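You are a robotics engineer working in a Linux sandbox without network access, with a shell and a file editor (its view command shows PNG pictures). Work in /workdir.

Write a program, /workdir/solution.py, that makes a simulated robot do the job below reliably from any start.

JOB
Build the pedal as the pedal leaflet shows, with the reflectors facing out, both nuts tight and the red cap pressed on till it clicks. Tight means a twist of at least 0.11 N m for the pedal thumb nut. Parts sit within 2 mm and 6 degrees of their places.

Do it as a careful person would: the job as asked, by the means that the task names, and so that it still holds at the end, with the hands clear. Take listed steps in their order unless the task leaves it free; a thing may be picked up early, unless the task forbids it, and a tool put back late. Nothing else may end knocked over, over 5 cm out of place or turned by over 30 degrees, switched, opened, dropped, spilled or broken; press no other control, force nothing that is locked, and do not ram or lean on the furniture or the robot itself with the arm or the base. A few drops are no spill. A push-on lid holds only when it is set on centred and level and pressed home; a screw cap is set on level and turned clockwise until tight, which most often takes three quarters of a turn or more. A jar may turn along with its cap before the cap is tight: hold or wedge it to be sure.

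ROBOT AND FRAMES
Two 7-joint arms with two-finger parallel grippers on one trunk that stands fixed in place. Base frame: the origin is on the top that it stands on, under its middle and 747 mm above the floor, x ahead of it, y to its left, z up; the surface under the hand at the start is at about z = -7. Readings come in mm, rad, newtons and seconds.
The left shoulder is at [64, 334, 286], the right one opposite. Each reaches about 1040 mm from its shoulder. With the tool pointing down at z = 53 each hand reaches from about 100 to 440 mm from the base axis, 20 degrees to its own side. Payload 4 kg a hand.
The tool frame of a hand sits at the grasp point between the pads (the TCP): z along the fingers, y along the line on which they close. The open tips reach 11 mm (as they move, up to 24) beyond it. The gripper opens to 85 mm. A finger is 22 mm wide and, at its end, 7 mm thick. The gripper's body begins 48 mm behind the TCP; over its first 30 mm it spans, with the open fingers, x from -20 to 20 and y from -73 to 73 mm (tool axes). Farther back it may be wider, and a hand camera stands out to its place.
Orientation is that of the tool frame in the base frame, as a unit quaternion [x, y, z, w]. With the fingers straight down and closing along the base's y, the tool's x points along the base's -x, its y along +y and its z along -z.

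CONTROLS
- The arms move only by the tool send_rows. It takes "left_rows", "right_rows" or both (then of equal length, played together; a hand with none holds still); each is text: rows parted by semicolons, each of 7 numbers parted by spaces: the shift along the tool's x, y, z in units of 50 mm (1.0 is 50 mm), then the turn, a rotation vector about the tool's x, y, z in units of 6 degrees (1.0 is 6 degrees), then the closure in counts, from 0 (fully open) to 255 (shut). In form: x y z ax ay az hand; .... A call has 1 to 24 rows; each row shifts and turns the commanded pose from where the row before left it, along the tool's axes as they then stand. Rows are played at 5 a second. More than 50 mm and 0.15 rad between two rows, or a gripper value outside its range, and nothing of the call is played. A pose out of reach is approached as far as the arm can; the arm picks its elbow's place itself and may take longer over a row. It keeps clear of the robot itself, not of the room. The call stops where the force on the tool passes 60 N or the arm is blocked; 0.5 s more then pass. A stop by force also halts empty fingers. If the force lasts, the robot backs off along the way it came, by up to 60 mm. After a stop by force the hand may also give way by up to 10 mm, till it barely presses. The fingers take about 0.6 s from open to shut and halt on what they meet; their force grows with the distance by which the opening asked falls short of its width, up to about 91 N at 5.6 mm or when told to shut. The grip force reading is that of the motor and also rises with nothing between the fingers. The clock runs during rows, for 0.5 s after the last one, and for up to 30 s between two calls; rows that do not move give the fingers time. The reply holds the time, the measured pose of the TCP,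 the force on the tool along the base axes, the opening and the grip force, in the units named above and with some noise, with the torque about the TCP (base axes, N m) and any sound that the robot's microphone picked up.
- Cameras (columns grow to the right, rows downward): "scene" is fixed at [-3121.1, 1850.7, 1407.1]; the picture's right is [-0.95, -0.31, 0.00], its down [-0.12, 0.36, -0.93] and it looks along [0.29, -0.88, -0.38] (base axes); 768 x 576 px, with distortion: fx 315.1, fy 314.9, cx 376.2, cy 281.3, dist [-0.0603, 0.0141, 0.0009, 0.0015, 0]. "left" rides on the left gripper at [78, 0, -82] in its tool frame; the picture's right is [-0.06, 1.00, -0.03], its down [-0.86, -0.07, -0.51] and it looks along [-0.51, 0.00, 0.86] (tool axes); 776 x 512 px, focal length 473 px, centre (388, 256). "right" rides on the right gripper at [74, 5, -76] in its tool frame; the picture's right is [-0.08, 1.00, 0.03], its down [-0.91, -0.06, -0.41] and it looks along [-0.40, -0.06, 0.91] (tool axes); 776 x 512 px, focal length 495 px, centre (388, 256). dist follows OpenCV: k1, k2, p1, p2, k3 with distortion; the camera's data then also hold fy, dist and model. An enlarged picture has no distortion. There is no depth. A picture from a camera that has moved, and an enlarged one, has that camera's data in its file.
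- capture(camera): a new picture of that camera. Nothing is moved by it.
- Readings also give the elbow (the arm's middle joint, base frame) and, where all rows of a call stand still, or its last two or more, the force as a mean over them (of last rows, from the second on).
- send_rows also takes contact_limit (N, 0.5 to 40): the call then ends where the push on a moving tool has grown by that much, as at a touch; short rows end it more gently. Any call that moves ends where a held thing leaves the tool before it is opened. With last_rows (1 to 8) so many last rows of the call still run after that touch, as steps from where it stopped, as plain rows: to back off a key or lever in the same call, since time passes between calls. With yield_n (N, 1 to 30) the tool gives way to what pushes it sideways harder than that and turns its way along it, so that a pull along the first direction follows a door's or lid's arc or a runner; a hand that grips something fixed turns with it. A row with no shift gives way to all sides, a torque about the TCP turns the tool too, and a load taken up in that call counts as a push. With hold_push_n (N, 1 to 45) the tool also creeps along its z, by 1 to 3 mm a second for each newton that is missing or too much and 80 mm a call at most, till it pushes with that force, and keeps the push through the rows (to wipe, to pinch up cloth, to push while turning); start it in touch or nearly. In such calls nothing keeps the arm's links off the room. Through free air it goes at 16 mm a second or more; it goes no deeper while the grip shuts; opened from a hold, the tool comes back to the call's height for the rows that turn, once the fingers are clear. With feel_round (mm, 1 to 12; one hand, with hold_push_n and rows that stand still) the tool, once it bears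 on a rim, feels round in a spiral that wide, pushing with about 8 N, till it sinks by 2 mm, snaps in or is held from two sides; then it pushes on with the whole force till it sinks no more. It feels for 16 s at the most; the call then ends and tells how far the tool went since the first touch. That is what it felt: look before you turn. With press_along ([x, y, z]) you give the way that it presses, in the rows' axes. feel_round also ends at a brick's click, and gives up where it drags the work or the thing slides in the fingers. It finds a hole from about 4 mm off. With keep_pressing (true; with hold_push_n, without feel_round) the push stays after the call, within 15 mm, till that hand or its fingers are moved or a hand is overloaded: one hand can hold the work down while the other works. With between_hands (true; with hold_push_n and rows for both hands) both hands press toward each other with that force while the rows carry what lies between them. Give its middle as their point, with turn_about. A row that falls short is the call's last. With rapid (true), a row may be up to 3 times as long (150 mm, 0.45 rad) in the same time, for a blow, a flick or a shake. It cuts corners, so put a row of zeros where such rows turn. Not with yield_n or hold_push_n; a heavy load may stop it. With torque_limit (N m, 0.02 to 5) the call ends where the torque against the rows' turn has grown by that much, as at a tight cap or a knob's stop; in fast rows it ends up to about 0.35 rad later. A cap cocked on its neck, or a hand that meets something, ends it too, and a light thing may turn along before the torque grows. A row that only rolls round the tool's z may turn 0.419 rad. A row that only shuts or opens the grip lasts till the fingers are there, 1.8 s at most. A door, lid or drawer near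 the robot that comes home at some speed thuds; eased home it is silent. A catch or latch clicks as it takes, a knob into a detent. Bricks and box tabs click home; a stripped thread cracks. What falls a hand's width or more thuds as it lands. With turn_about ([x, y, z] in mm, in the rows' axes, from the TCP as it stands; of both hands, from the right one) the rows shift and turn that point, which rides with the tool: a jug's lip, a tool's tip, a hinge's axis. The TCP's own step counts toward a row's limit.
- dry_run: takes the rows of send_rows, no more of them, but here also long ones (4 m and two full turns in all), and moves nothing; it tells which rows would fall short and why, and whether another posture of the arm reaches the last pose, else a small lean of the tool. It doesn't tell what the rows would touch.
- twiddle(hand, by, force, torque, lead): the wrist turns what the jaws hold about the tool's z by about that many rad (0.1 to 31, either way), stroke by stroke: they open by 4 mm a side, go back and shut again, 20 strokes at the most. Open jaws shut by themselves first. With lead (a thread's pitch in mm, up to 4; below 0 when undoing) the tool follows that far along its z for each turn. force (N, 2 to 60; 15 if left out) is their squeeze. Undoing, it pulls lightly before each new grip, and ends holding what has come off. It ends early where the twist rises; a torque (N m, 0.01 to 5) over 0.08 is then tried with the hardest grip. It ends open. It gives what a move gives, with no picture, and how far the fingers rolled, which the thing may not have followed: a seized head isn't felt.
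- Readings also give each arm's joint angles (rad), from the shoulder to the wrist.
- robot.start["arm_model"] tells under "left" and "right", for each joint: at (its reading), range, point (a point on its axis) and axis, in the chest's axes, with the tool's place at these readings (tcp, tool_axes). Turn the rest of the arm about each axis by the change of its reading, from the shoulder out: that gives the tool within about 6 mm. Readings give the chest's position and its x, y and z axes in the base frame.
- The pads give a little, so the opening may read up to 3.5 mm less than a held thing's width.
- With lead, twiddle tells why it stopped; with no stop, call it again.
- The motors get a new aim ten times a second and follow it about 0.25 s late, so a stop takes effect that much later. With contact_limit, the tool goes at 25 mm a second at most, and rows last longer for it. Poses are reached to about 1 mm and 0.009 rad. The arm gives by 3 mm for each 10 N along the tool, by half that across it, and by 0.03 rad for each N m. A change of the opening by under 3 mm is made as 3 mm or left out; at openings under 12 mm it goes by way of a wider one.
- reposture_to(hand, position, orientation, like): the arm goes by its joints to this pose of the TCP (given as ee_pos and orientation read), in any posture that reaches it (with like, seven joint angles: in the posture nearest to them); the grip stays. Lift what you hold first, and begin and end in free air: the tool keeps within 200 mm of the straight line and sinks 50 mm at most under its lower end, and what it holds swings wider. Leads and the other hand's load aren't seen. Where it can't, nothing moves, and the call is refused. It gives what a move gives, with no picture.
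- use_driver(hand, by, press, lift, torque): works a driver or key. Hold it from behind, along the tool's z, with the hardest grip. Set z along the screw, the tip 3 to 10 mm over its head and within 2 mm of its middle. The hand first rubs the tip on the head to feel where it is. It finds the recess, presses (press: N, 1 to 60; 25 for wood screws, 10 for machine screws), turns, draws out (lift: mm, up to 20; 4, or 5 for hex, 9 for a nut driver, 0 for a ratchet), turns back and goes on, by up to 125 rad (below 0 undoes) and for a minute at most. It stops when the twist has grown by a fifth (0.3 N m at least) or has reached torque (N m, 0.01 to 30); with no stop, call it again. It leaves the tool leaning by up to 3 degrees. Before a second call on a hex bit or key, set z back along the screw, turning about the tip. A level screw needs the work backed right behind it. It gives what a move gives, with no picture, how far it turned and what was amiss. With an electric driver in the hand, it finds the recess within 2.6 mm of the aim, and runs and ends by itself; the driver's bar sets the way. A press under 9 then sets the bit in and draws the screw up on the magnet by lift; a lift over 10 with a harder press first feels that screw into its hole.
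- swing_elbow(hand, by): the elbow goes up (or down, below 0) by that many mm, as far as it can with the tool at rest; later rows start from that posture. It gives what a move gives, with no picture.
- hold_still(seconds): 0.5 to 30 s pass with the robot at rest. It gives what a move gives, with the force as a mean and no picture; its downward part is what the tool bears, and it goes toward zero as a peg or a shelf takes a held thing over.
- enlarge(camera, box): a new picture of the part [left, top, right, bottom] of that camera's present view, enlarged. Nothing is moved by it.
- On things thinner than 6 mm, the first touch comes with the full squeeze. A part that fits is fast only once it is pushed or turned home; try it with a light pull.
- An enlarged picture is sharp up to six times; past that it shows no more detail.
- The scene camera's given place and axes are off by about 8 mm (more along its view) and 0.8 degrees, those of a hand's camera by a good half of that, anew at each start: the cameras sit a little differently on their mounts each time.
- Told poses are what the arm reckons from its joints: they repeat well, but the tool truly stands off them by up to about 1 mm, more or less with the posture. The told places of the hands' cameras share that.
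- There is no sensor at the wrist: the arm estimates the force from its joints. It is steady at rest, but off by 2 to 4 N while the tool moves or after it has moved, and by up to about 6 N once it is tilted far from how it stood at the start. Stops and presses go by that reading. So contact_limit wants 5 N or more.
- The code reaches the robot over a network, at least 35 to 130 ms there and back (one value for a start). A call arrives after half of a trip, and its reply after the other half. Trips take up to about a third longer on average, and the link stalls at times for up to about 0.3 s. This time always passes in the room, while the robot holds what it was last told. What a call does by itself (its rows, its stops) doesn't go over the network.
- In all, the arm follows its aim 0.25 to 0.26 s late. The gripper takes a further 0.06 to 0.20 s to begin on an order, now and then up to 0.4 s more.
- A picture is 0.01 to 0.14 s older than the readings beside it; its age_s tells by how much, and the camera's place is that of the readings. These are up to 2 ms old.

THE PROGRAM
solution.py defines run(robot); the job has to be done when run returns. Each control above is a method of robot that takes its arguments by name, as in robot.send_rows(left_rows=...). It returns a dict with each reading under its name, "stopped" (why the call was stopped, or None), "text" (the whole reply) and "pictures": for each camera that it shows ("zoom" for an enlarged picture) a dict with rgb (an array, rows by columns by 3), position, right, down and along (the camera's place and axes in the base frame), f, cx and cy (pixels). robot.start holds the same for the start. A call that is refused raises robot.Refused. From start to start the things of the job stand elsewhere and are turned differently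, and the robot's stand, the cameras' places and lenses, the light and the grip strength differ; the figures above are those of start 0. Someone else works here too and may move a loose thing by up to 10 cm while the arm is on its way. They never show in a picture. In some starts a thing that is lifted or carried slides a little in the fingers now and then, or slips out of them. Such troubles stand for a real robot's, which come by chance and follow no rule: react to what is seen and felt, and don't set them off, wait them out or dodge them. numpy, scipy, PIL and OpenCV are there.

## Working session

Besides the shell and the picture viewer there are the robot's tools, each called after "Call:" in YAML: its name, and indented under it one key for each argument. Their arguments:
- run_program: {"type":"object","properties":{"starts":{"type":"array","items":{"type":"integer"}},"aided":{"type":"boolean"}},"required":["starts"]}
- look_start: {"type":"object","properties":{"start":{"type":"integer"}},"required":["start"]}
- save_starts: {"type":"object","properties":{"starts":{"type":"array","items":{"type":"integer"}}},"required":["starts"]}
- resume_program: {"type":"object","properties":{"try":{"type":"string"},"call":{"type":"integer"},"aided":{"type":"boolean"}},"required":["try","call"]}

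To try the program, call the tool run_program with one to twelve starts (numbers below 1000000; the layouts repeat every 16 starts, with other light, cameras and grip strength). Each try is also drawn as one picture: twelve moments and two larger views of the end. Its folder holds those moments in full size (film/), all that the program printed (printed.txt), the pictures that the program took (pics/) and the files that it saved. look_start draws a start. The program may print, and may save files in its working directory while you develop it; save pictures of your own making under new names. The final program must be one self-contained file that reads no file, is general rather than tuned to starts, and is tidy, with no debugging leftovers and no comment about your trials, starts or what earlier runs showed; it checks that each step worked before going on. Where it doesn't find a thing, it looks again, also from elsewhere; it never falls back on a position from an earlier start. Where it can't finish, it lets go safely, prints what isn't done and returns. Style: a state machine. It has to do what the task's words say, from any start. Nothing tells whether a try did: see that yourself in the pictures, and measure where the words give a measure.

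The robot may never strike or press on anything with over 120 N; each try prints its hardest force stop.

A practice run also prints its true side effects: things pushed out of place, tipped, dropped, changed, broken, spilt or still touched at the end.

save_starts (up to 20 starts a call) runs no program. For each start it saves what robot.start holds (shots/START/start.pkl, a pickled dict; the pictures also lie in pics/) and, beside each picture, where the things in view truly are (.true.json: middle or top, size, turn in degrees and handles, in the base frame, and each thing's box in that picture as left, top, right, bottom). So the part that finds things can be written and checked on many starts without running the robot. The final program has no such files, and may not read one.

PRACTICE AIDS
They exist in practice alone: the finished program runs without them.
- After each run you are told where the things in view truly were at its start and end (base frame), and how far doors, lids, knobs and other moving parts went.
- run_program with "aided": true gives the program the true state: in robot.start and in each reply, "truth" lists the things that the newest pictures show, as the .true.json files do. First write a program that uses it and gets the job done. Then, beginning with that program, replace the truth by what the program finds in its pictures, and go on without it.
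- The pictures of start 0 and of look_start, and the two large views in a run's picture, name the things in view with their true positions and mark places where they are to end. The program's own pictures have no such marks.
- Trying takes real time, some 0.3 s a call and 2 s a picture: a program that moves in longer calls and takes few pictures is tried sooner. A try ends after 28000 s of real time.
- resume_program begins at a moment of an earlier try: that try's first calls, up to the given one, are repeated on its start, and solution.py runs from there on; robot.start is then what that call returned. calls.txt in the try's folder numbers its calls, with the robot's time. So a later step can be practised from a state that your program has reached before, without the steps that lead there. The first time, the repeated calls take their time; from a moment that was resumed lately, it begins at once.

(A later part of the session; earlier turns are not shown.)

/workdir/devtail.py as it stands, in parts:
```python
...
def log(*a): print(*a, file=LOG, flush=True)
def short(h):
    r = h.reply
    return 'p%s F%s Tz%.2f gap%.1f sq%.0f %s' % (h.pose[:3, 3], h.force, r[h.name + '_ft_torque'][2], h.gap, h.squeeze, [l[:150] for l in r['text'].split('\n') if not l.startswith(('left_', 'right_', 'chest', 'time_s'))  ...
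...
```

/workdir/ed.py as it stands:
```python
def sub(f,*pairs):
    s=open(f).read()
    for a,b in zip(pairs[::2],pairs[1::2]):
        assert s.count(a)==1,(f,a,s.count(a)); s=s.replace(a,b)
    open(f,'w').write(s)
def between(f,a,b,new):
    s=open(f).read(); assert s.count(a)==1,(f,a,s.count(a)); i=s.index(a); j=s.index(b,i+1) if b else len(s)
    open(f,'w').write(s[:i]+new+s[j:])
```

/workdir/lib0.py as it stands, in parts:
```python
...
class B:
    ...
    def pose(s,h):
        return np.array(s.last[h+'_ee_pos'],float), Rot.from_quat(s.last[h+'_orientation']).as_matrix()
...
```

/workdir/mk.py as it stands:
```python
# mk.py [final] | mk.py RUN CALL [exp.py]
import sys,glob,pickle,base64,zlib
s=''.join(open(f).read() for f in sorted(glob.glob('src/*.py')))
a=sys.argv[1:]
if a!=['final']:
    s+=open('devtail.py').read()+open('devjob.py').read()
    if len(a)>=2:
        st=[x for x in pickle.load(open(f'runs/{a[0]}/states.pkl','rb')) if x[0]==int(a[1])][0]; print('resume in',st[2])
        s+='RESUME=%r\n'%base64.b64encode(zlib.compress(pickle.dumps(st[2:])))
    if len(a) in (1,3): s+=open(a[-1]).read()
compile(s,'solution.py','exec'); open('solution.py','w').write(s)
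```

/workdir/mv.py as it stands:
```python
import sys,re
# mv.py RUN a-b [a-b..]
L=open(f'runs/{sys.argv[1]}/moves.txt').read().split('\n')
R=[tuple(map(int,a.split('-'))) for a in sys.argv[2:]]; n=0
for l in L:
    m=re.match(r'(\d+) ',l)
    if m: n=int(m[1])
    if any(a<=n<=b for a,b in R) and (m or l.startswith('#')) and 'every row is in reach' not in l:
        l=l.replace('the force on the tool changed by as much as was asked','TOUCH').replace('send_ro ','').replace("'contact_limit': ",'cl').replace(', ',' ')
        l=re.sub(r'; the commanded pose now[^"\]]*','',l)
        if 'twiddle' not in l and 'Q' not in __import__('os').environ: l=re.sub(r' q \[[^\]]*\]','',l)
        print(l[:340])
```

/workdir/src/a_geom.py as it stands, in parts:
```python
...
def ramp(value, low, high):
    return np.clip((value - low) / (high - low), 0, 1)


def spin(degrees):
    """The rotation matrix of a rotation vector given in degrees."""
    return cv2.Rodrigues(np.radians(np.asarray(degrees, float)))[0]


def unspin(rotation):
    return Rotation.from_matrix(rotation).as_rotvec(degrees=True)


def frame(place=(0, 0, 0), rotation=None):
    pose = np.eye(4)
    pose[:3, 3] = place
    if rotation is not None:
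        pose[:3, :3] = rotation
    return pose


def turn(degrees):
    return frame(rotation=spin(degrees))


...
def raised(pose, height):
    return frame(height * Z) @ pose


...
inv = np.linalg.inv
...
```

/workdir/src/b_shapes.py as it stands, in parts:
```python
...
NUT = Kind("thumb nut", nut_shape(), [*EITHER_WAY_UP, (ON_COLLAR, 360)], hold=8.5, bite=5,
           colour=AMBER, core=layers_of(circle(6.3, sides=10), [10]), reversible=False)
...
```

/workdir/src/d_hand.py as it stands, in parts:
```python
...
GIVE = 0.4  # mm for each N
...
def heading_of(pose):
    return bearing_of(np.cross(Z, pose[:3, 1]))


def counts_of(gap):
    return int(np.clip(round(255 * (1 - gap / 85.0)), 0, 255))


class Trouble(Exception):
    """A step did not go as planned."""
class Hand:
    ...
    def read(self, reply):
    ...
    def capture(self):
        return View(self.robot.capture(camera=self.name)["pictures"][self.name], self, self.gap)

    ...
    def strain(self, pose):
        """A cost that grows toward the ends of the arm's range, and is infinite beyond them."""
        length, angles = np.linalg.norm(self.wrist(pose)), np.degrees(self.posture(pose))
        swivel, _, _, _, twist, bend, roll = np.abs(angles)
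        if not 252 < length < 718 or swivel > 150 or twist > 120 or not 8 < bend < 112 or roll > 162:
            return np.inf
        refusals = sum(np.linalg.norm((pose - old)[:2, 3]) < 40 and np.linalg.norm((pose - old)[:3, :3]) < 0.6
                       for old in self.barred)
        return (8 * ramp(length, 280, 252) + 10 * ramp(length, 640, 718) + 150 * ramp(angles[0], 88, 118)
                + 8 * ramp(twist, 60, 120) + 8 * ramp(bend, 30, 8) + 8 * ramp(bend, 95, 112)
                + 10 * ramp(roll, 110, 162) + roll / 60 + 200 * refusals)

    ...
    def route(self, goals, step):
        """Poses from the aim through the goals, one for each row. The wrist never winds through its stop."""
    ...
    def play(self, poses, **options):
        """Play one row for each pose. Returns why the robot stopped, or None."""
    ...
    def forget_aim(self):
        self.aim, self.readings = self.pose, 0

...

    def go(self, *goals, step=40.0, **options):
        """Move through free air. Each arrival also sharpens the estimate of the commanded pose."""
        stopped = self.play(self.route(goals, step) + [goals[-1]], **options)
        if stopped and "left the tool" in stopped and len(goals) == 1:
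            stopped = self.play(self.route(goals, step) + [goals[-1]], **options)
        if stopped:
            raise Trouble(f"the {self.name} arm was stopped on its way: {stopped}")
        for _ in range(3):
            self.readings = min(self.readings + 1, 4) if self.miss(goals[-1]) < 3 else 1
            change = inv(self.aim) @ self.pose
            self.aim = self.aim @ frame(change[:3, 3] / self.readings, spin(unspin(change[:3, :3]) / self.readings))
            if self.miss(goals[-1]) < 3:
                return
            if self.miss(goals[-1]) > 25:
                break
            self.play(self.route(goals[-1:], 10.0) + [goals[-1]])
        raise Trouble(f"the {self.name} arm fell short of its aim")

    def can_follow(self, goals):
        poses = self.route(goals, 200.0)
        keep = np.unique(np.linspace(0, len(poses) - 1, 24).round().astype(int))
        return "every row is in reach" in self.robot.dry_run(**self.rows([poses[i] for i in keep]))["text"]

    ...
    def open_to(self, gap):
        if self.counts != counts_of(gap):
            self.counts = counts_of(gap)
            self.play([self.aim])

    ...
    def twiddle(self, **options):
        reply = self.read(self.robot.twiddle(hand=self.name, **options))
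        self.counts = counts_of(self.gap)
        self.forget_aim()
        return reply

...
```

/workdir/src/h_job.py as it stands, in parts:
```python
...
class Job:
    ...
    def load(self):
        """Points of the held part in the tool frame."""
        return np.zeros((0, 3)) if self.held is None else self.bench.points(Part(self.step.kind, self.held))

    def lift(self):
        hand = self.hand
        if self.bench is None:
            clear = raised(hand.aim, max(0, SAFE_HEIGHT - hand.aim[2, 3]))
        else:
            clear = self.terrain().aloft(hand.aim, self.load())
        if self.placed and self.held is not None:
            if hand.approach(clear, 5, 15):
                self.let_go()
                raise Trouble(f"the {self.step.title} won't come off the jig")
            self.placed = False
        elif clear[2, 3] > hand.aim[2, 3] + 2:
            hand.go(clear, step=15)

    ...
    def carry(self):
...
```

Call:
run_program:
  starts: [0,2,7,8]
  aided: true

```text
start 0: the program ran to its end; ended at 1056 s after 440 calls; force stops 0; side effects: none; picture: runs/026_start0/film.png
truly, at the start (base frame, mm): pedal barrel middle [321.0, -398.0, 37.0], turned -140.0 degrees; rubber tread block middle [228.0, 134.0, 37.0], turned -39.0 degrees; pedal end plate middle [345.0, -324.0, 18.0], turned -96.0 degrees; pedal thumb nut middle [390.0, -350.0, 12.0], turned 82.0 degrees; pedal leaflet middle [570.0, -291.0, 117.0], turned -88.0 degrees; cassette leaflet middle [552.0, 156.0, 117.0], turned -85.0 degrees; pedal board middle [260.0, -101.0, 7.0], turned -85.0 degrees; pedal spindle in its jig middle [206.0, -106.0, 64.0], turned -85.0 degrees
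truly, at the end (base frame, mm): pedal bearing middle [206.0, -106.0, 105.0], turned -102.0 degrees; pedal barrel middle [206.0, -106.0, 77.0], turned -30.0 degrees; rubber tread block middle [209.0, -136.0, 77.0], turned -84.0 degrees; pedal reflector middle [209.0, -145.0, 76.0], turned 97.0 degrees; rubber tread block middle [203.0, -77.0, 77.0], turned 95.0 degrees; pedal reflector middle [203.0, -68.0, 76.0], turned 93.0 degrees; pedal end plate middle [206.0, -107.0, 110.0], turned -85.0 degrees; pedal thumb nut middle [208.0, -134.0, 119.0], turned 140.0 degrees; pedal thumb nut middle [203.0, -79.0, 119.0], turned -3.0 degrees; dust cap middle [206.0, -106.0, 120.0], turned 6.0 degrees
The lower bearing is home.
The barrel is home.
The upper bearing is home.
The first tread block is home.
The second tread block is home.
The first reflector is home.
The second reflector is home.
The end plate is home.
The first thumb nut is home.
pick: the fingers closed to 16.5 mm, not on the thumb nut
The second thumb nut is home.
The red cap is home.
The pedal is built.

start 2: the program ran to its end; ended at 369 s after 249 calls; force stops 0; side effects: none; picture: runs/026_start2/film.png
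truly, at the start (base frame, mm): pedal end plate middle [345.0, -131.0, 15.0], turned -95.0 degrees; pedal leaflet middle [615.0, -169.0, 123.0], turned -90.0 degrees; cassette leaflet middle [609.0, 312.0, 123.0], turned -90.0 degrees; pedal board middle [294.0, 84.0, 5.0], turned -90.0 degrees; pedal spindle in its jig middle [243.0, 84.0, 58.0], turned -90.0 degrees
truly, at the end (base frame, mm): pedal bearing middle [243.0, 84.0, 97.0], turned -141.0 degrees; pedal bearing middle [243.0, 84.0, 44.0], turned 71.0 degrees; pedal barrel middle [243.0, 83.0, 70.0], turned 19.0 degrees; rubber tread block middle [156.0, 293.0, 21.0], turned -8.0 degrees; rubber tread block middle [243.0, 56.0, 70.0], turned -90.0 degrees; pedal reflector middle [308.0, 277.0, 32.0], turned 80.0 degrees; pedal end plate middle [345.0, -131.0, 15.0], turned -95.0 degrees; pedal thumb nut middle [242.0, -19.0, 9.0], turned 21.0 degrees; pedal thumb nut middle [290.0, -79.0, 9.0], turned 111.0 degrees; dust cap middle [302.0, -317.0, -2.0], turned 59.0 degrees
The lower bearing is home.
The barrel is home.
The upper bearing is home.
The first tread block is home.
pick: the right arm fell short of its aim
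recover: the right arm fell short of its aim
recover: the right arm fell short of its aim
recover: the right arm fell short of its aim
recover: the right arm fell short of its aim
recover: the right arm fell short of its aim
recover: the right arm fell short of its aim
recover: the right arm fell short of its aim
recover: the right arm fell short of its aim
recover: the right arm fell short of its aim
recover: the right arm fell short of its aim
recover: the right arm fell short of its aim
recover: the right arm fell short of its aim
recover: the right arm fell short of its aim
recover: the right arm fell short of its aim
recover: the right arm fell short of its aim
recover: the right arm fell short of its aim
recover: the right arm fell short of its aim
recover: the right arm fell short of its aim
recover: the right arm fell short of its aim
recover: the right arm fell short of its aim
recover: the right arm fell short of its aim
recover: the right arm fell short of its aim
recover: the right arm fell short of its aim
recover: the right arm fell short of its aim
recover: the right arm fell short of its aim
recover: the right arm fell short of its aim
recover: the right arm fell short of its aim
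recover: the right arm fell short of its aim
recover: the right arm fell short of its aim
recover: the right arm fell short of its aim
recover: the right arm fell short of its aim
recover: the right arm fell short of its aim
recover: the right arm fell short of its aim
recover: the right arm fell short of its aim
recover: the right arm fell short of its aim
recover: the right arm fell short of its aim
recover: the right arm fell short of its aim
recover: the right arm fell short of its aim
recover: the right arm fell short of its aim
recover: the right arm fell short of its aim
recover: the right arm fell short of its aim
recover: the right arm fell short of its aim
recover: the right arm fell short of its aim
lift: the right arm fell short of its aim
set_down: the right arm fell short of its aim
Not done: second tread block, first reflector, second reflector, end plate, first thumb nut, second thumb nut, red cap

start 7: the program ran to its end; ended at 971 s after 364 calls; force stops 0; side effects: none; picture: runs/026_start7/film.png
truly, at the start (base frame, mm): rubber tread block middle [277.0, 414.0, 39.0], turned -136.0 degrees; rubber tread block middle [208.0, 386.0, 39.0], turned 40.0 degrees; pedal end plate middle [339.0, -17.0, 22.0], turned 96.0 degrees; cassette leaflet middle [612.0, 417.0, 125.0], turned -93.0 degrees; pedal leaflet middle [535.0, -153.0, 125.0], turned -101.0 degrees; pedal board middle [287.0, 203.0, 11.0], turned -93.0 degrees; pedal spindle in its jig middle [235.0, 205.0, 65.0], turned -93.0 degrees
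truly, at the end (base frame, mm): pedal bearing middle [236.0, 207.0, 104.0], turned 99.0 degrees; pedal bearing middle [236.0, 207.0, 51.0], turned 107.0 degrees; pedal barrel middle [236.0, 207.0, 78.0], turned -111.0 degrees; rubber tread block middle [238.0, 235.0, 78.0], turned 85.0 degrees; pedal reflector middle [238.0, 244.0, 77.0], turned -95.0 degrees; rubber tread block middle [235.0, 179.0, 78.0], turned -89.0 degrees; pedal end plate middle [236.0, 207.0, 109.0], turned 87.0 degrees; pedal thumb nut middle [237.0, 233.0, 117.0], turned 14.0 degrees; pedal thumb nut middle [235.0, 181.0, 117.0], turned 127.0 degrees; dust cap middle [236.0, 207.0, 118.0], turned -57.0 degrees
The lower bearing is home.
The barrel is home.
check: the upper bearing stands 7.1 mm high
The upper bearing is home.
The first tread block is home.
The second tread block is home.
The first reflector is home.
The second reflector is home.
The end plate is home.
The first thumb nut is home.
The second thumb nut is home.
The red cap is home.
The pedal is built.

start 8: the program ran to its end; ended at 1032 s after 340 calls; force stops 0; side effects: none; picture: runs/026_start8/film.png
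truly, at the start (base frame, mm): rubber tread block middle [323.0, 113.0, 35.0], turned 78.0 degrees; pedal end plate middle [306.0, -276.0, 18.0], turned -108.0 degrees; pedal leaflet middle [515.0, -352.0, 123.0], turned -83.0 degrees; pedal board middle [260.0, -64.0, 7.0], turned -92.0 degrees; pedal spindle in its jig middle [209.0, -62.0, 61.0], turned -92.0 degrees; cassette leaflet middle [583.0, 153.0, 123.0], turned -92.0 degrees
truly, at the end (base frame, mm): pedal bearing middle [205.0, -62.0, 47.0], turned 110.0 degrees; pedal bearing middle [205.0, -61.0, 100.0], turned 55.0 degrees; pedal barrel middle [205.0, -61.0, 73.0], turned -137.0 degrees; rubber tread block middle [210.0, -34.0, 73.0], turned 79.0 degrees; pedal reflector middle [197.0, -98.0, 72.0], turned 78.0 degrees; rubber tread block middle [199.0, -89.0, 73.0], turned -102.0 degrees; pedal reflector middle [212.0, -26.0, 72.0], turned 79.0 degrees; pedal end plate middle [205.0, -61.0, 104.0], turned -102.0 degrees; pedal thumb nut middle [210.0, -36.0, 112.0], turned 57.0 degrees; pedal thumb nut middle [199.0, -87.0, 112.0], turned 7.0 degrees; dust cap middle [204.0, -62.0, 113.0], turned -150.0 degrees
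The lower bearing is home.
The barrel is home.
The upper bearing is home.
The first tread block is home.
The second tread block is home.
The first reflector is home.
The second reflector is home.
The end plate is home.
The first thumb nut is home.
The second thumb nut is home.
The red cap is home.
The pedal is built.
```

```bash
cd /workdir && python3 lg.py 026_start0 026_start2 026_start7 026_start8 | grep -v "recover: the right\|^ *RECOV@[0-9]*$" | cut -c1-260
```

```text
== 026_start0
lower bearing t0: SURVE@0
       barrel m0.26 [ 319.98 -398.53 4.79] yaw0.0 tilt[-0. -0.]
   PICK@57 CARRY@69 INSER@72 CHECK@77
barrel t144: INSPE@80
       study #25 0.9s barrel m0.61 [ 320.53 -397.17 5.26] yaw0.0 tilt[ 0. -0.] | err[-0.5 0.8 -0.1] yaw-140 tilt0
   PICK@89 CARRY@97 INSER@100 PRESS@112 CHECK@120
upper bearing t217: PICK@123 CARRY@135 INSER@138 PRESS@143 CHECK@151
       find_on_jig #33 0.1s upper bearing m0.88 [ 0.69 -0.2 1.14] yaw0.0 tilt[-0. 0.1] | err[-0.3 -0.8 2. ] yaw-101 tilt0
  
first tread block t267: PICK@154 CARRY@167 INSER@170 CHECK@175
second tread block t317: PICK@179 CARRY@191 INSER@194 CHECK@199
first reflector t362: PICK@202 CARRY@215 INSER@218 CHECK@223
second reflector t406: PICK@227 CARRY@236 INSER@239 CHECK@244
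end plate t436: PICK@247 CARRY@255 INSER@258 CHECK@263
first thumb nut t460: PICK@266 CARRY@274 INSER@277 TIGHT@281 CHECK@290
second thumb nut t645: INSPE@293
       study #59 0.6s thumb nut m0.77 [ 159.11 -295.8 -2.39] yaw4.6 tilt[ 3.6 -44.4] | err[ 0.5 -0.2 -0. ] yaw62 tilt51
   PICK@305
       plan left [ 158.9 -301.91 25.07] head-0 pitch-10 w20.1 open26 cost72 STAGE
       >> pick: the fingers closed to 16.5 mm, not on the thumb nut
   RECOV@313 INSPE@315
       study #63 0.7s thumb nut m0.68 [ 159.86 -296.97 1.01] yaw0.3 tilt[ 0.3 -57.3] | err[ 0.9 -0.9 -1. ] yaw2 tilt90
   PICK@323
       plan right [ 168.56 -303.84 23.42] head0 pitch-38 w13.9 open26 cost40 STAGE
   SET_D@337 INSPE@345
       study #68 0.4s thumb nut m0.70 [299.9 8.5 15.01] yaw1.0 tilt[ 1. -57.3] | err[-1. 0.6 1. ] yaw-179 tilt90
   PICK@352
       plan left [300.21 -9.46 31.54] head-89 pitch-30 w18.2 open30 cost8 STAGE
   SET_D@367 INSPE@375
       study #73 0.4s thumb nut m0.82 [300.61 2.13 5.8 ] yaw-0.0 tilt[-0. -0.] | err[-0.4 0.1 0.7] yaw52 tilt0
   PICK@382 CARRY@390 INSER@393 TIGHT@398 CHECK@408
red cap t1009: PICK@411 CARRY@419 INSER@422 PRESS@426 CHECK@434
 t1046: WITHD@437 PARK@437
       >> The pedal is built.
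  
== 026_start2
lower bearing t0: SURVE@0 PICK@57 CARRY@68 INSER@71 CHECK@76
barrel t131: PICK@79 CARRY@87 INSER@90 PRESS@100 CHECK@108
upper bearing t181: PICK@111 CARRY@119 INSER@122 PRESS@127 CHECK@135
first tread block t217: PICK@138
       plan right [143.18 237. 55.42] head-9 pitch0 w24.2 open36 cost7 STAGE
   SET_D@150
       find_in_hand #34 0.1s tread block m0.60 d[-1.5 0.3 0.49] r[-0.07 -1.91 0.27] | err[-1.4 0.4 -1.7] yaw80 tilt0 sz-0.005
   PICK@158
       confirm #35 0.1s tread block m0.12 [358.21 -10.8 3.33] yaw149.2 tilt[ 0. -0.] | err[-2.5 -3.8 -0.1] yaw150 tilt0 moved[ 0. -1.4 -0. ]
   INSPE@161
       study #37 1.0s tread block m0.82 [360.45 -6.48 2.82] yaw149.6 tilt[-0. -0.] | err[-0.2 0.5 -0.6] yaw150 tilt0
   PICK@168 CARRY@176 INSER@179 CHECK@184
second tread block t301: PICK@187
       >> pick: the right arm fell short of its aim
   WITHD@239 LIFT@239
       >> lift: the right arm fell short of its aim
   SET_D@240
       >> set_down: the right arm fell short of its aim
   LOWER@243 PARK@246
       >> Not done: second tread block, first reflector, second reflector, end plate, first thumb nut, second thumb nut, red cap
  
== 026_start7
lower bearing t0: SURVE@0 PICK@56
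       confirm #20 0.0s bearing m0.89 [206.79 -11.65 16.15] yaw-0.0 tilt[-0. 0.] | err[ 0.8 -1.7 -0.8] yaw103 tilt0 moved[ 0.8 -1. 0. ]
   CARRY@64
       follow_jig #22 0.0s jig m0.67 [236.79 204.4 47.48] yaw-93.0 tilt[-0. 0.] | err[ 1.8 -0.6 -0.1] yaw-93 tilt0 sz-0.003
       find_in_hand #22 0.0s bearing m0.89 d[-0.11 0.18 -0.2 ] r[-0.15 -0.15 -0. ] | err[ 0.9 -1.5 -2.2] yaw115 tilt0 sz0.010
   INSER@67 CHECK@72
       find_on_jig #23 0.3s lower bearing m0.62 [0.19 0.13 0.43] yaw-0.0 tilt[-0. -0.4] | err[ 1.7 -0.6 -0. ] yaw106 tilt0
  
barrel t116: PICK@75 CARRY@83 INSER@86 PRESS@96 CHECK@104
upper bearing t165: PICK@107 CARRY@115
       follow_jig #30 0.0s jig m0.68 [236.73 205.24 47.47] yaw-93.0 tilt[-0. 0.] | err[ 1.7 -0.8 -0.1] yaw-93 tilt0 sz-0.005
   INSER@118 PRESS@123 CHECK@131
       follow_jig #31 0.1s jig m0.67 [236.9 205.61 47.46] yaw-93.0 tilt[-0. 0.] | err[ 1.9 -0.4 -0.1] yaw-93 tilt0 sz-0.005
       >> check: the upper bearing stands 7.1 mm high
   SQUAR@134 PRESS@141 CHECK@149
first tread block t227: PICK@152
       plan left [210.58 388.33 72.43] head40 pitch-20 w18.8 open31 cost6 seat
   CARRY@165 INSER@168 CHECK@173
second tread block t273: PICK@176 CARRY@185 INSER@188 CHECK@193
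first reflector t311: PICK@196 CARRY@204 INSER@207 CHECK@212
second reflector t346: PICK@215 CARRY@224 INSER@228 CHECK@233
end plate t384: PICK@236 CARRY@246 INSER@249 CHECK@254
first thumb nut t414: PICK@257 CARRY@269 INSER@272 TIGHT@278 CHECK@291
second thumb nut t663: PICK@294
       plan right [142.58 291.89 23.27] head15 pitch-20 w17.3 open29 cost18 seat
   CARRY@311 INSER@314 TIGHT@318 CHECK@332
red cap t925: PICK@335 CARRY@343 INSER@346 PRESS@350 CHECK@358
 t959: WITHD@361 PARK@361
       >> The pedal is built.
  
== 026_start8
lower bearing t0: SURVE@0 PICK@57 CARRY@70 INSER@73 CHECK@78
barrel t141: PICK@81
       plan right [ 153.24 -379.23 67.03] head-30 pitch-30 w23.1 open35 cost12 seat
   CARRY@94 INSER@97 PRESS@106 CHECK@113
upper bearing t203: PICK@116 CARRY@127 INSER@130 PRESS@135 CHECK@143
first tread block t247: PICK@146 CARRY@158 INSER@161 CHECK@166
second tread block t292: PICK@169 CARRY@177 INSER@180 CHECK@185
first reflector t321: PICK@188 CARRY@196 INSER@199 CHECK@204
second reflector t349: PICK@207 CARRY@215 INSER@218 CHECK@223
end plate t376: PICK@226 CARRY@238 INSER@241 CHECK@246
first thumb nut t410: PICK@249 CARRY@257 INSER@260 TIGHT@264 CHECK@277
second thumb nut t721: PICK@280 CARRY@288 INSER@291 TIGHT@295 CHECK@308
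       follow_jig #59 0.0s jig m0.38 [204.43 -61.46 43.72] yaw-99.0 tilt[0. 0.] | err[ 0.4 -0.5 -0. ] yaw-102 tilt0 sz0.004
  
red cap t986: PICK@311 CARRY@319 INSER@322 PRESS@326 CHECK@333
 t1019: WITHD@336 PARK@336
       >> The pedal is built.
  
```

```bash
cd /workdir && Q=1 python3 mv.py 026_start2 150-158 187-199 | cut -c1-330; grep -A4 "^PICK second tread" runs/026_start2/log.txt | cut -c1-200; echo; python3 mv.py 026_start8 264-277 295-309 | sed 's/ q \[[^]]*\]//' | cut -c1-330
```

```text
150 t242 r 11 194  [143.5 237.1 195.6] F [-0.9 -0.1 -1.7] g 23.0 15.7 q [-1.41 -0.81 -2.39  1.16 -0.54  1.37 -1.2 ] 
# SET_DOWN
151 enlarge pic 34
153 t245 r 11 194  [357.8 -7.5 196.5] F [-1.5 3.1 -0.4] g 23.0 15.5 q [-2.02 -0.44 -2.64  1.72 -0.26  1.02  0.53] 
154 t251 r 24 194 {cl8} [356.8 -8.0 75.7] F [0.1 -1.1 0.3] g 23.0 15.4 q [-2.05 -0.64 -2.66  1.88 -0.46  0.71  0.7 ] 
155 t252 r 1 194 {cl8} [357.3 -8.3 71.0] F [0.2 2.0 1.1] g 23.0 15.6 q [-2.05 -0.65 -2.67  1.88 -0.47  0.69  0.71] 
156 t253 r 5 194 {cl5} [357.6 -7.5 67.0] F [0.3 -0.5 1.7] g 23.0 15.2 q [-2.06 -0.66 -2.67  1.88 -0.48  0.68  0.72] 
157 t254 r 1 158  [356.4 -7.7 65.8] F [0.3 0.2 -0.9] g 32.4 0.1 q [-2.05 -0.66 -2.67  1.89 -0.48  0.68  0.72] 
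158 t256 r 7 158  [356.9 -7.7 155.9] F [0.8 -0.7 -1.2] g 32.4 0.1 q [-1.98 -0.51 -2.57  1.79 -0.36  0.92  0.61] 
# CHOOSE
# PICK
187 enlarge pic 41
# CHOOSE
# PICK
189 t308 r 24 164  [174.3 244.5 156.0] F [1.0 1.4 -0.5] g 29.9 0.0 q [-1.48 -1.02 -2.15  1.   -0.83  1.6  -0.25] 
190 t310 r 7 164  [156.5 292.6 156.5] F [-0.2 -1.7 -1.7] g 29.9 0.0 q [-1.48 -1.07 -2.07  0.93 -1.03  1.61 -1.05] 
191 enlarge pic 42
192 t312 r 5 164  [156.4 292.8 93.5] F [0.2 -0.2 1.8] g 29.9 0.0 q [-1.47 -1.14 -2.11  1.   -1.06  1.5  -0.98] 
193 enlarge pic 43
194 t315 r 8 164 {cl8} [156.2 292.8 55.1] F [0.0 -0.4 0.7] g 29.9 0.0 q [-1.47 -1.19 -2.12  1.04 -1.09  1.44 -0.95] 
195 t316 r 1 212  [156.2 292.8 55.0] F [-0.1 -0.4 0.7] g 17.6 18.8 q [-1.47 -1.19 -2.12  1.04 -1.09  1.44 -0.95] 
196 t318 r 11 212  [156.6 292.7 165.9] F [-0.3 1.1 -3.4] g 17.6 19.6 q [-1.49 -1.06 -2.09  0.91 -1.01  1.62 -1.05] ['right hand out of reach approached as far as the arm can: row 9 (row 9: the arm would meet the other arm; short by 14.0 mm and 0.0 rad)']
# RECOVER
197 t319 r 3 212  [156.5 292.7 165.9] F [-0.3 1.1 -3.5] g 17.6 19.5 q [-1.49 -1.06 -2.09  0.91 -1.01  1.62 -1.05] ['right hand out of reach approached as far as the arm can: row 1 (row 1: the arm would meet the other arm; short by 15.0 mm and 0.0 rad)']
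# RECOVER
198 t320 r 3 212  [156.5 292.7 165.8] F [-0.3 0.9 -3.5] g 17.6 19.2 q [-1.49 -1.06 -2.09  0.91 -1.01  1.62 -1.05] ['right hand out of reach approached as far as the arm can: row 1 (row 1: the arm would meet the other arm; short by 15.0 mm and 0.0 rad)']
# RECOVER
199 t321 r 3 212  [156.5 292.7 165.9] F [-0.2 1.1 -3.4] g 17.6 19.0 q [-1.49 -1.06 -2.09  0.91 -1.01  1.62 -1.05] ['right hand out of reach approached as far as the arm can: row 1 (row 1: the arm would meet the other arm; short by 15.0 mm and 0.0 rad)']
# RECOVER
PICK second tread block call 187 t301
    plan right [156.59 292.31  55.42] head-10 pitch-10 w18.5 open30 cost4 seat
    confirm #42 0.1s tread block m0.80 [153.86 292.87  -8.29] yaw-9.0 tilt[ 0. -0.] | err[-0.2  0.6  0.2] yaw-9 tilt0 moved[-0.3  0.1  0. ]
  >> pick: the right arm fell short of its aim
RECOVER second tread block call 196 t318

264 t429 l 3 180  [207.7 -88.2 158.9] F [-0.3 2.1 -2.6] g 25.5 0.1 
# TIGHTEN
266 t430 l 3 180  [207.6 -88.4 159.1] F [-0.3 0.6 -3.0] g 25.5 0.0 
267 t432 l 5 180 {cl8} [207.8 -88.2 137.8] F [0.6 0.3 0.2] g 25.5 0.1 
268 t496 twiddle l 1  {'by': 16 'force': 20 'torque': 0.25 'lead': 0.8} [208.3 -88.4 136.3] F [-1.4 -2.0 -1.7] g 24.8 0.1 ['fingers rolled: 9.425' 'strokes: 9']
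269 t500 l 16 181 {cl8} [207.7 -88.1 138.8] F [1.6 -0.2 -1.3] g 24.8 0.1 
270 t564 twiddle l 1  {'by': 16 'force': 20 'torque': 0.25 'lead': 0.8} [207.6 -88.1 138.0] F [-0.9 0.3 -1.4] g 25.2 0.0 ['fingers rolled: 8.395' 'strokes: 8']
271 t568 l 16 179 {cl8} [208.7 -87.6 138.3] F [-1.6 -1.5 -0.3] g 25.2 0.1 
272 t630 twiddle l 1  {'by': 16 'force': 20 'torque': 0.25 'lead': 0.8} [207.3 -88.0 137.7] F [-0.6 1.8 -0.4] g 25.9 0.0 ['fingers rolled: 8.395' 'strokes: 8']
273 t633 l 16 177 {cl8} [207.6 -87.8 138.0] F [-1.6 1.7 -1.7] g 25.9 0.0 
274 t696 twiddle l 1  {'by': 16 'force': 20 'torque': 0.25 'lead': 0.8} [207.2 -87.9 138.0] F [-1.0 -0.8 -1.2] g 25.9 0.2 ['fingers rolled: 7.138' 'strokes: 8' 'stopped: the twist at the wrist rose to the torque asked for']
275 t699 l 11 177 {cl8} [207.6 -87.8 138.4] F [-1.2 1.0 -1.5] g 25.9 0.0 
276 t718 twiddle l 1  {'by': 1.5 'force': 20 'torque': 0.25 'lead': 0.8} [207.2 -87.7 138.1] F [-0.9 1.2 -1.4] g 25.2 0.2 ['fingers rolled: 0.017' 'strokes: 3' 'stopped: the twist at the wrist rose to the torque asked for']
277 t719 l 3 179  [207.0 -87.8 158.1] F [-1.1 -1.4 -1.7] g 25.2 0.1 
# CHECK
295 t741 l 3 180  [209.7 -31.6 159.1] F [-2.4 -0.5 0.0] g 25.5 0.0 
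# TIGHTEN
297 t743 l 4 180  [209.2 -36.7 158.8] F [0.8 0.2 -2.5] g 25.5 0.0 
298 t744 l 5 180 {cl8} [209.5 -36.4 138.5] F [-0.1 0.9 -0.4] g 25.5 0.0 
299 t815 twiddle l 1  {'by': 16 'force': 20 'torque': 0.25 'lead': 0.8} [209.3 -35.9 138.1] F [-0.4 -1.2 -2.0] g 25.2 0.0 ['fingers rolled: 14.661' 'strokes: 6']
300 t818 l 15 179 {cl8} [208.7 -36.1 138.2] F [0.1 0.1 0.5] g 25.2 0.0 
301 t878 twiddle l 1  {'by': 16 'force': 20 'torque': 0.25 'lead': 0.8} [209.5 -35.9 138.1] F [-0.3 -0.1 0.1] g 25.9 0.1 ['fingers rolled: 10.472' 'strokes: 7']
302 t881 l 16 177 {cl8} [210.0 -36.1 138.2] F [0.4 0.3 -0.7] g 25.9 0.2 
303 t944 twiddle l 1  {'by': 16 'force': 20 'torque': 0.25 'lead': 0.8} [209.0 -35.6 138.7] F [-0.9 -1.4 -0.5] g 25.2 0.0 ['fingers rolled: 8.395' 'strokes: 8']
304 t947 l 16 179 {cl8} [208.7 -35.2 138.4] F [0.1 -1.3 -2.4] g 25.2 0.1 
305 t967 twiddle l 1  {'by': 16 'force': 20 'torque': 0.25 'lead': 0.8} [210.1 -36.0 139.6] F [0.2 1.3 -2.5] g 25.5 0.1 ['fingers rolled: 1.047' 'strokes: 3' 'stopped: the twist at the wrist rose to the torque asked for']
306 t968 l 3 178 {cl8} [209.1 -36.2 138.5] F [0.6 0.5 -1.0] g 25.5 0.0 
307 t979 twiddle l 1  {'by': 1.5 'force': 20 'torque': 0.25 'lead': 0.8} [209.3 -35.7 138.6] F [-0.6 -0.6 -0.8] g 25.9 0.1 ['fingers rolled: 0.017' 'strokes: 2' 'stopped: the twist at the wrist rose to the torque asked for']
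308 t980 l 3 177  [209.4 -35.4 158.8] F [-2.0 -0.4 -0.1] g 25.9 0.1 
# CHECK
```

```bash
cd /workdir && python3 - <<'E'
from ed import *
between('src/d_hand.py','    def go(self,','    def can_follow','''    def go(self, *goals, step=40.0, slack=3.0):
        """Move through free air. Each arrival also sharpens the estimate of the commanded pose."""
        stopped = self.play(self.route(goals, step) + [goals[-1]])
        if stopped and "left the tool" in stopped and len(goals) == 1:
            stopped = self.play(self.route(goals, step) + [goals[-1]])
        if stopped:
            raise Trouble(f"the {self.name} arm was stopped on its way: {stopped}")
        for corrections_left in (2, 1, 0):
            miss, change = self.miss(goals[-1]), inv(self.aim) @ self.pose
            self.readings = min(self.readings + 1, 4) if miss < 3 else 1
            self.aim = self.aim @ frame(change[:3, 3] / self.readings, spin(unspin(change[:3, :3]) / self.readings))
            if not (corrections_left and 3 <= miss <= 25):
                break
            self.play(self.route(goals[-1:], 10.0) + [goals[-1]])
        if miss > slack:
            raise Trouble(f"the {self.name} arm fell short of its aim")

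''')
sub('src/h_job.py','hand.go(clear, step=15)','hand.go(clear, step=15, slack=np.inf)')
sub('src/d_hand.py','''        return (8 * ramp(length, 280, 252)''','''        to_other_arm = np.linalg.norm((carry(pose, -100 * Z) - self.shoulder * [1, -1, 1])[:2])
        return (8 * ramp(length, 280, 252)''',
'+ roll / 60 + 200 * refusals)','+ roll / 60 + 20 * ramp(to_other_arm, 130, 100) + 200 * refusals)')
E
grep -h twiddle runs/*/moves.txt | grep -o "stopped: [^']*" | sort | uniq -c; grep -rh "stopped" runs/00*/printed.txt runs/00*/log.txt 2>/dev/null | grep -io "stopped: the twist[^']*\|stopped: [a-z ]*slip[^']*" | sort | uniq -c
cat > e25.py <<'E'
def experiment(job, robot):
    h=job.hand
    def tru(tag):
        h.capture()
        log(tag, short(h), [(t['name'][6:12], t['centre'], round(t['yaw'],1)) for t in robot.truth if 'jig' in t['name'] or 'nut' in t['name'] or 'plate' in t['name']], h.reply.get('heard'))
    tru('start')
    for tq in (0.12,0.16,0.2,0.25):
        r=h.twiddle(by=1.5, force=20, torque=tq, lead=0.8); tru('tw%.2f'%tq)
    # own strokes
    w=job.bench.scale*NUT.size[0]
    h.open_to(w-7); tru('grip')
    for i in range(8):
        h.play([h.aim@turn(0.5*k*Z) for k in (1,2,2,2)]); log('roll',short(h))
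    tru('rolled')
    h.open_to(w+8); h.play([h.aim]*2); tru('open'); h.open_to(w-7)
    h.play([h.aim]*8,hold_push_n=25); log('push',short(h))
    for i in range(4):
        h.play([h.aim@turn(0.5*k*Z) for k in (1,2,2,2)],hold_push_n=25); log('roll+push',short(h))
    tru('rolled')
    h.open_to(w+8); h.play([h.aim]*2); tru('open')
    r=h.twiddle(by=16, force=20, torque=0.5, lead=0.8); tru('tw.5')
    log(r['text'])
E
python3 - <<'E'
import pickle
print([(x[0],x[2]) for x in pickle.load(open('runs/026_start8/states.pkl','rb'))][-12:])
E
```

```text
     38 stopped: the twist at the wrist rose to the torque asked for
[(291, 'insert'), (295, 'tighten'), (308, 'check'), (311, 'choose'), (311, 'pick'), (319, 'carry'), (322, 'insert'), (326, 'press'), (333, 'check'), (336, 'choose'), (336, 'withdraw'), (336, 'park')]
```

```bash
cd /workdir && sed -i 's/    h=job.hand$/    h=job.hand; h.forget_aim(); h.counts=counts_of(h.gap)/; s/by=1.5, force=20, torque=tq/by=4, force=20, torque=tq/' e25.py && python3 mk.py 026_start8 295 e25.py
```

```text
resume in tighten
```

Call:
resume_program:
  try: "026_start8"
  call: 304
  aided: true

```text
start 8: the program ran to its end; ended at 1070 s after 35 calls; force stops 0; side effects: none; picture: runs/027_start8/film.png
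truly, at the start (base frame, mm): rubber tread block middle [323.0, 113.0, 35.0], turned 78.0 degrees; pedal end plate middle [306.0, -276.0, 18.0], turned -108.0 degrees; pedal leaflet middle [515.0, -352.0, 123.0], turned -83.0 degrees; pedal board middle [260.0, -64.0, 7.0], turned -92.0 degrees; pedal spindle in its jig middle [209.0, -62.0, 61.0], turned -92.0 degrees; cassette leaflet middle [583.0, 153.0, 123.0], turned -92.0 degrees
truly, at the end (base frame, mm): pedal barrel middle [233.0, -22.0, 73.0], turned -19.0 degrees; rubber tread block middle [206.0, -30.0, 73.0], turned -164.0 degrees; pedal reflector middle [198.0, -32.0, 72.0], turned -163.0 degrees; pedal end plate middle [233.0, -21.0, 104.0], turned 16.0 degrees; pedal thumb nut middle [208.0, -29.0, 112.0], turned 129.0 degrees; pedal thumb nut middle [258.0, -14.0, 112.0], turned 127.0 degrees; dust cap middle [156.0, -179.0, 12.0], turned -124.0 degrees; pedal spindle in its jig middle [233.0, -22.0, 61.0], turned 16.0 degrees; pedal board middle [260.0, -64.0, 7.0], turned -92.0 degrees; cassette leaflet middle [583.0, 153.0, 123.0], turned -92.0 degrees; cassette board middle [393.0, -70.0, -226.0], turned -92.0 degrees; pedal leaflet middle [515.0, -352.0, 123.0], turned -83.0 degrees
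```

```bash
cd /workdir; cut -c1-420 runs/027_start8/log.txt | sed 's/array//g'
```

```text
start p[208.6 -35.1 138.5] F[ 0.1 -1.3 -2.4] Tz0.11 gap25.2 sq0  [('end pl', [209.0, -61.0, 104.0], -93.0), ('thumb ', [210.0, -36.0, 112.0], 123.0), ('thumb ', [207.0, -88.0, 112.0], 15.0), ('spindl', [208.0, -62.0, 61.0], -93.0)] None
tw0.12 p[209.8 -35.4 138.7] F[ 0.   1.4 -2. ] Tz0.04 gap25.5 sq0 ['fingers rolled: 1.03', 'strokes: 3', 'stopped: the twist at the wrist rose to the torque asked for'] [('end pl', [208.0, -61.0, 104.0], -94.0), ('thumb ', [210.0, -36.0, 112.0], 52.0), ('thumb ', [206.0, -88.0, 112.0], 16.0), ('spindl', [208.0, -62.0, 61.0], -94.0)] None
tw0.16 p[210.  -35.5 138.7] F[-1.  -0.6 -1.1] Tz0.04 gap26.3 sq0 ['fingers rolled: 0.0', 'strokes: 2', 'stopped: the twist at the wrist rose to the torque asked for'] [('end pl', [207.0, -61.0, 104.0], -98.0), ('thumb ', [210.0, -35.0, 112.0], 45.0), ('thumb ', [203.0, -87.0, 112.0], 12.0), ('spindl', [207.0, -61.0, 61.0], -98.0)] None
tw0.20 p[210.8 -35.7 138.6] F[-2.  -0.8  0. ] Tz0.08 gap25.2 sq0 ['fingers rolled: 0.017', 'strokes: 2', 'stopped: the twist at the wrist rose to the torque asked for'] [('end pl', [204.0, -60.0, 104.0], -105.0), ('thumb ', [210.0, -35.0, 112.0], 34.0), ('thumb ', [197.0, -86.0, 112.0], 5.0), ('spindl', [204.0, -61.0, 61.0], -105.0)] None
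tw0.25 p[210.2 -35.  138.6] F[-0.9 -0.8 -1. ] Tz-0.02 gap25.2 sq0 ['fingers rolled: 0.0', 'strokes: 2', 'stopped: the twist at the wrist rose to the torque asked for'] [('end pl', [202.0, -61.0, 104.0], -106.0), ('thumb ', [209.0, -36.0, 112.0], 33.0), ('thumb ', [195.0, -86.0, 112.0], 4.0), ('spindl', [202.0, -61.0, 61.0], -106.0)] None
grip p[209.4 -34.7 138.6] F[-2.1 -0.5  2.3] Tz0.01 gap16.3 sq43  [('end pl', [202.0, -61.0, 104.0], -106.0), ('thumb ', [209.0, -36.0, 112.0], 33.0), ('thumb ', [195.0, -86.0, 112.0], 4.0), ('spindl', [202.0, -61.0, 61.0], -106.0)] None
roll p[209.5 -34.7 138.6] F[-0.2 -1.8 -1. ] Tz0.10 gap16.3 sq43 
roll p[209.6 -34.7 138.6] F[ 0.4 -1.  -0.5] Tz0.13 gap16.3 sq43 
roll p[209.7 -34.7 138.6] F[-0.4  0.   0.1] Tz0.34 gap16.3 sq43 
roll p[209.8 -34.7 138.6] F[-0.8  0.7  3.1] Tz0.13 gap16.3 sq43 
roll p[209.9 -34.7 138.6] F[-2.  -1.3  0.4] Tz0.40 gap16.3 sq44 
roll p[210.3 -34.7 138.7] F[-1.8 -2.2  0.1] Tz0.20 gap16.3 sq44 
roll p[210.5 -34.7 138.7] F[-2.   1.1  4.5] Tz0.47 gap16.3 sq44 
roll p[210.4 -34.6 138.7] F[ 0.4  1.2 -1.5] Tz0.37 gap16.3 sq44 
rolled p[210.4 -34.6 138.7] F[ 0.4  1.2 -1.5] Tz0.37 gap16.3 sq44  [('end pl', [202.0, -60.0, 104.0], -107.0), ('thumb ', [209.0, -36.0, 112.0], 29.0), ('thumb ', [194.0, -86.0, 112.0], 3.0), ('spindl', [202.0, -61.0, 61.0], -107.0)] None
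open p[210.4 -34.7 138.7] F[-1.1 -0.8 -0.9] Tz0.19 gap25.5 sq0  [('end pl', [202.0, -60.0, 104.0], -107.0), ('thumb ', [209.0, -36.0, 112.0], 29.0), ('thumb ', [194.0, -86.0, 112.0], 3.0), ('spindl', [202.0, -61.0, 61.0], -107.0)] None
push p[210.5 -34.7 138.6] F[-2.7  6.  25.6] Tz0.16 gap16.6 sq56 
roll+push p[210.6 -34.7 138.6] F[-2.6  5.4 25. ] Tz0.35 gap16.6 sq56 
roll+push p[210.6 -34.8 138.5] F[-2.2  3.5 21.6] Tz0.41 gap16.6 sq56 
roll+push p[210.7 -34.8 138.4] F[-3.2  4.5 22.2] Tz0.42 gap16.6 sq56 
roll+push p[210.8 -35.  138.4] F[-4.1  4.2 24. ] Tz0.45 gap16.6 sq56 
rolled p[210.8 -35.  138.4] F[-4.1  4.2 24. ] Tz0.45 gap16.6 sq56  [('end pl', [203.0, -61.0, 104.0], -107.0), ('thumb ', [210.0, -36.0, 112.0], 27.0), ('thumb ', [195.0, -86.0, 112.0], 3.0), ('spindl', [202.0, -61.0, 61.0], -107.0)] None
open p[210.8 -35.  138.4] F[-2.2 -1.5 -0.3] Tz-0.02 gap25.5 sq0  [('end pl', [203.0, -61.0, 104.0], -107.0), ('thumb ', [210.0, -36.0, 112.0], 27.0), ('thumb ', [195.0, -86.0, 112.0], 3.0), ('spindl', [202.0, -61.0, 61.0], -107.0)] None
tw.5 p[204.7 -32.4 138.7] F[-1.4  0.4  0.7] Tz0.05 gap25.2 sq0 ['fingers rolled: 4.712', 'strokes: 5', 'stopped: the twist at the wrist rose to the torque asked for'] [('end pl', [233.0, -21.0, 104.0], 16.0), ('thumb ', [208.0, -29.0, 112.0], 129.0), ('thumb ', [258.0, -14.0, 112.0], 127.0), ('spindl', [233.0, -22.0, 61.0], 16.0)] None
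time_s: 1069.7
left_ee_pos: [204.7, -32.4, 138.7]
left_orientation: [-0.355, 0.935, 0.007, -0.002]
left_wrist_force: [-1.4, 0.4, 0.7]
left_mean force: [-1.34, 0.54, 0.52]
left_ft_torque: [-0.15, -0.03, 0.05]
left_finger_gap: 25.2
left_gripper_force: 0.1
left_joint angles: [-1.309, -0.623, -2.103, 1.911, -0.639, 1.0, 1.916]
left_elbow: [-19.1, 92.0, 624.0]
right_ee_pos: [140.8, -634.5, 329.0]
right_orientation: [0.793, -0.609, 0.002, 0.0]
right_wrist_force: [-0.1, -0.3, -0.6]
right_mean force: [-0.15, -0.25, -0.52]
right_ft_torque: [0.02, 0.13, -0.06]
right_finger_gap: 60.3
right_gripper_force: 0.0
right_joint angles: [-0.728, 0.002, 0.597, 1.787, -0.003, 1.349, 0.017]
right_elbow: [59.1, -338.0, 707.0]
chest position: [0.1, -0.1, 285.7]
chest axes: [[1.0, 0.0, 0.0], [0.0, 1.0, 0.0], [0.0, 0.0, 1.0]]
fingers rolled: 4.712
strokes: 5
stopped: the twist at the wrist rose to the torque asked for
```

```bash
cd /workdir && cat > e26.py <<'E'
def experiment(job, robot):
    h=job.hand; h.forget_aim(); h.counts=counts_of(h.gap)
    def tru(tag):
        h.capture()
        T={t['name'][6:12]:t for t in robot.truth if 'plate' in t['name'] or 'nut' in t['name'] and t['centre'][1]>-60}
        log(tag, short(h), 'head%.1f'%heading_of(h.pose), 'jig',T['end pl']['centre'],T['end pl']['yaw'],'nut',T['thumb ']['yaw']-T['end pl']['yaw'], h.reply.get('heard'))
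    def mean():
        v=[h.read(robot.hold_still(seconds=0.5))[h.name+'_ft_torque'][2] for _ in range(6)]; log('   Tz',np.round(v,2),np.mean(v).round(2), h.read(robot.hold_still(seconds=3))[h.name+'_ft_torque'][2])
    tru('start'); mean()
    g=h.aim
    r=h.twiddle(by=16, force=20, lead=0.8); tru('tw'); log(r['stopped'])
    w=job.bench.scale*NUT.size[0]
    for lim in (0.1,0.2,0.2,0.3,0.3):
        h.open_to(w-7); mean()
        h.play([h.aim]*8,hold_push_n=25); log('push',short(h),'head%.1f'%heading_of(h.pose)); mean()
        s=h.play([h.aim@turn(k*Z) for k in range(1,25)],hold_push_n=25,torque_limit=lim); tru('rolled %.1f'%lim); log(s); mean()
        h.aim=raised(h.pose,-GIVE*25); h.play([h.pose]*2); log('eased',short(h))
        h.open_to(w+8); tru('open')
E
python3 mk.py 026_start8 295 e26.py
```

```text
resume in tighten
```

Call:
resume_program:
  try: "026_start8"
  call: 304
  aided: true

```text
start 8: the program ran to its end; ended at 1191 s after 150 calls; force stops 0; side effects: none; picture: runs/028_start8/film.png
truly, at the start (base frame, mm): rubber tread block middle [323.0, 113.0, 35.0], turned 78.0 degrees; pedal end plate middle [306.0, -276.0, 18.0], turned -108.0 degrees; pedal leaflet middle [515.0, -352.0, 123.0], turned -83.0 degrees; pedal board middle [260.0, -64.0, 7.0], turned -92.0 degrees; pedal spindle in its jig middle [209.0, -62.0, 61.0], turned -92.0 degrees; cassette leaflet middle [583.0, 153.0, 123.0], turned -92.0 degrees
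truly, at the end (base frame, mm): pedal barrel middle [209.0, -60.0, 73.0], turned -134.0 degrees; rubber tread block middle [213.0, -32.0, 73.0], turned 81.0 degrees; pedal reflector middle [203.0, -97.0, 72.0], turned 81.0 degrees; rubber tread block middle [204.0, -88.0, 73.0], turned -99.0 degrees; pedal end plate middle [209.0, -60.0, 104.0], turned -99.0 degrees; pedal thumb nut middle [213.0, -35.0, 112.0], turned 28.0 degrees; pedal thumb nut middle [205.0, -86.0, 112.0], turned 10.0 degrees; dust cap middle [157.0, -181.0, 12.0], turned -124.0 degrees; pedal spindle in its jig middle [209.0, -60.0, 61.0], turned -99.0 degrees; pedal board middle [262.0, -66.0, 7.0], turned -92.0 degrees; cassette leaflet middle [583.0, 153.0, 123.0], turned -92.0 degrees; cassette board middle [393.0, -70.0, -226.0], turned -92.0 degrees; pedal leaflet middle [515.0, -352.0, 123.0], turned -83.0 degrees
```

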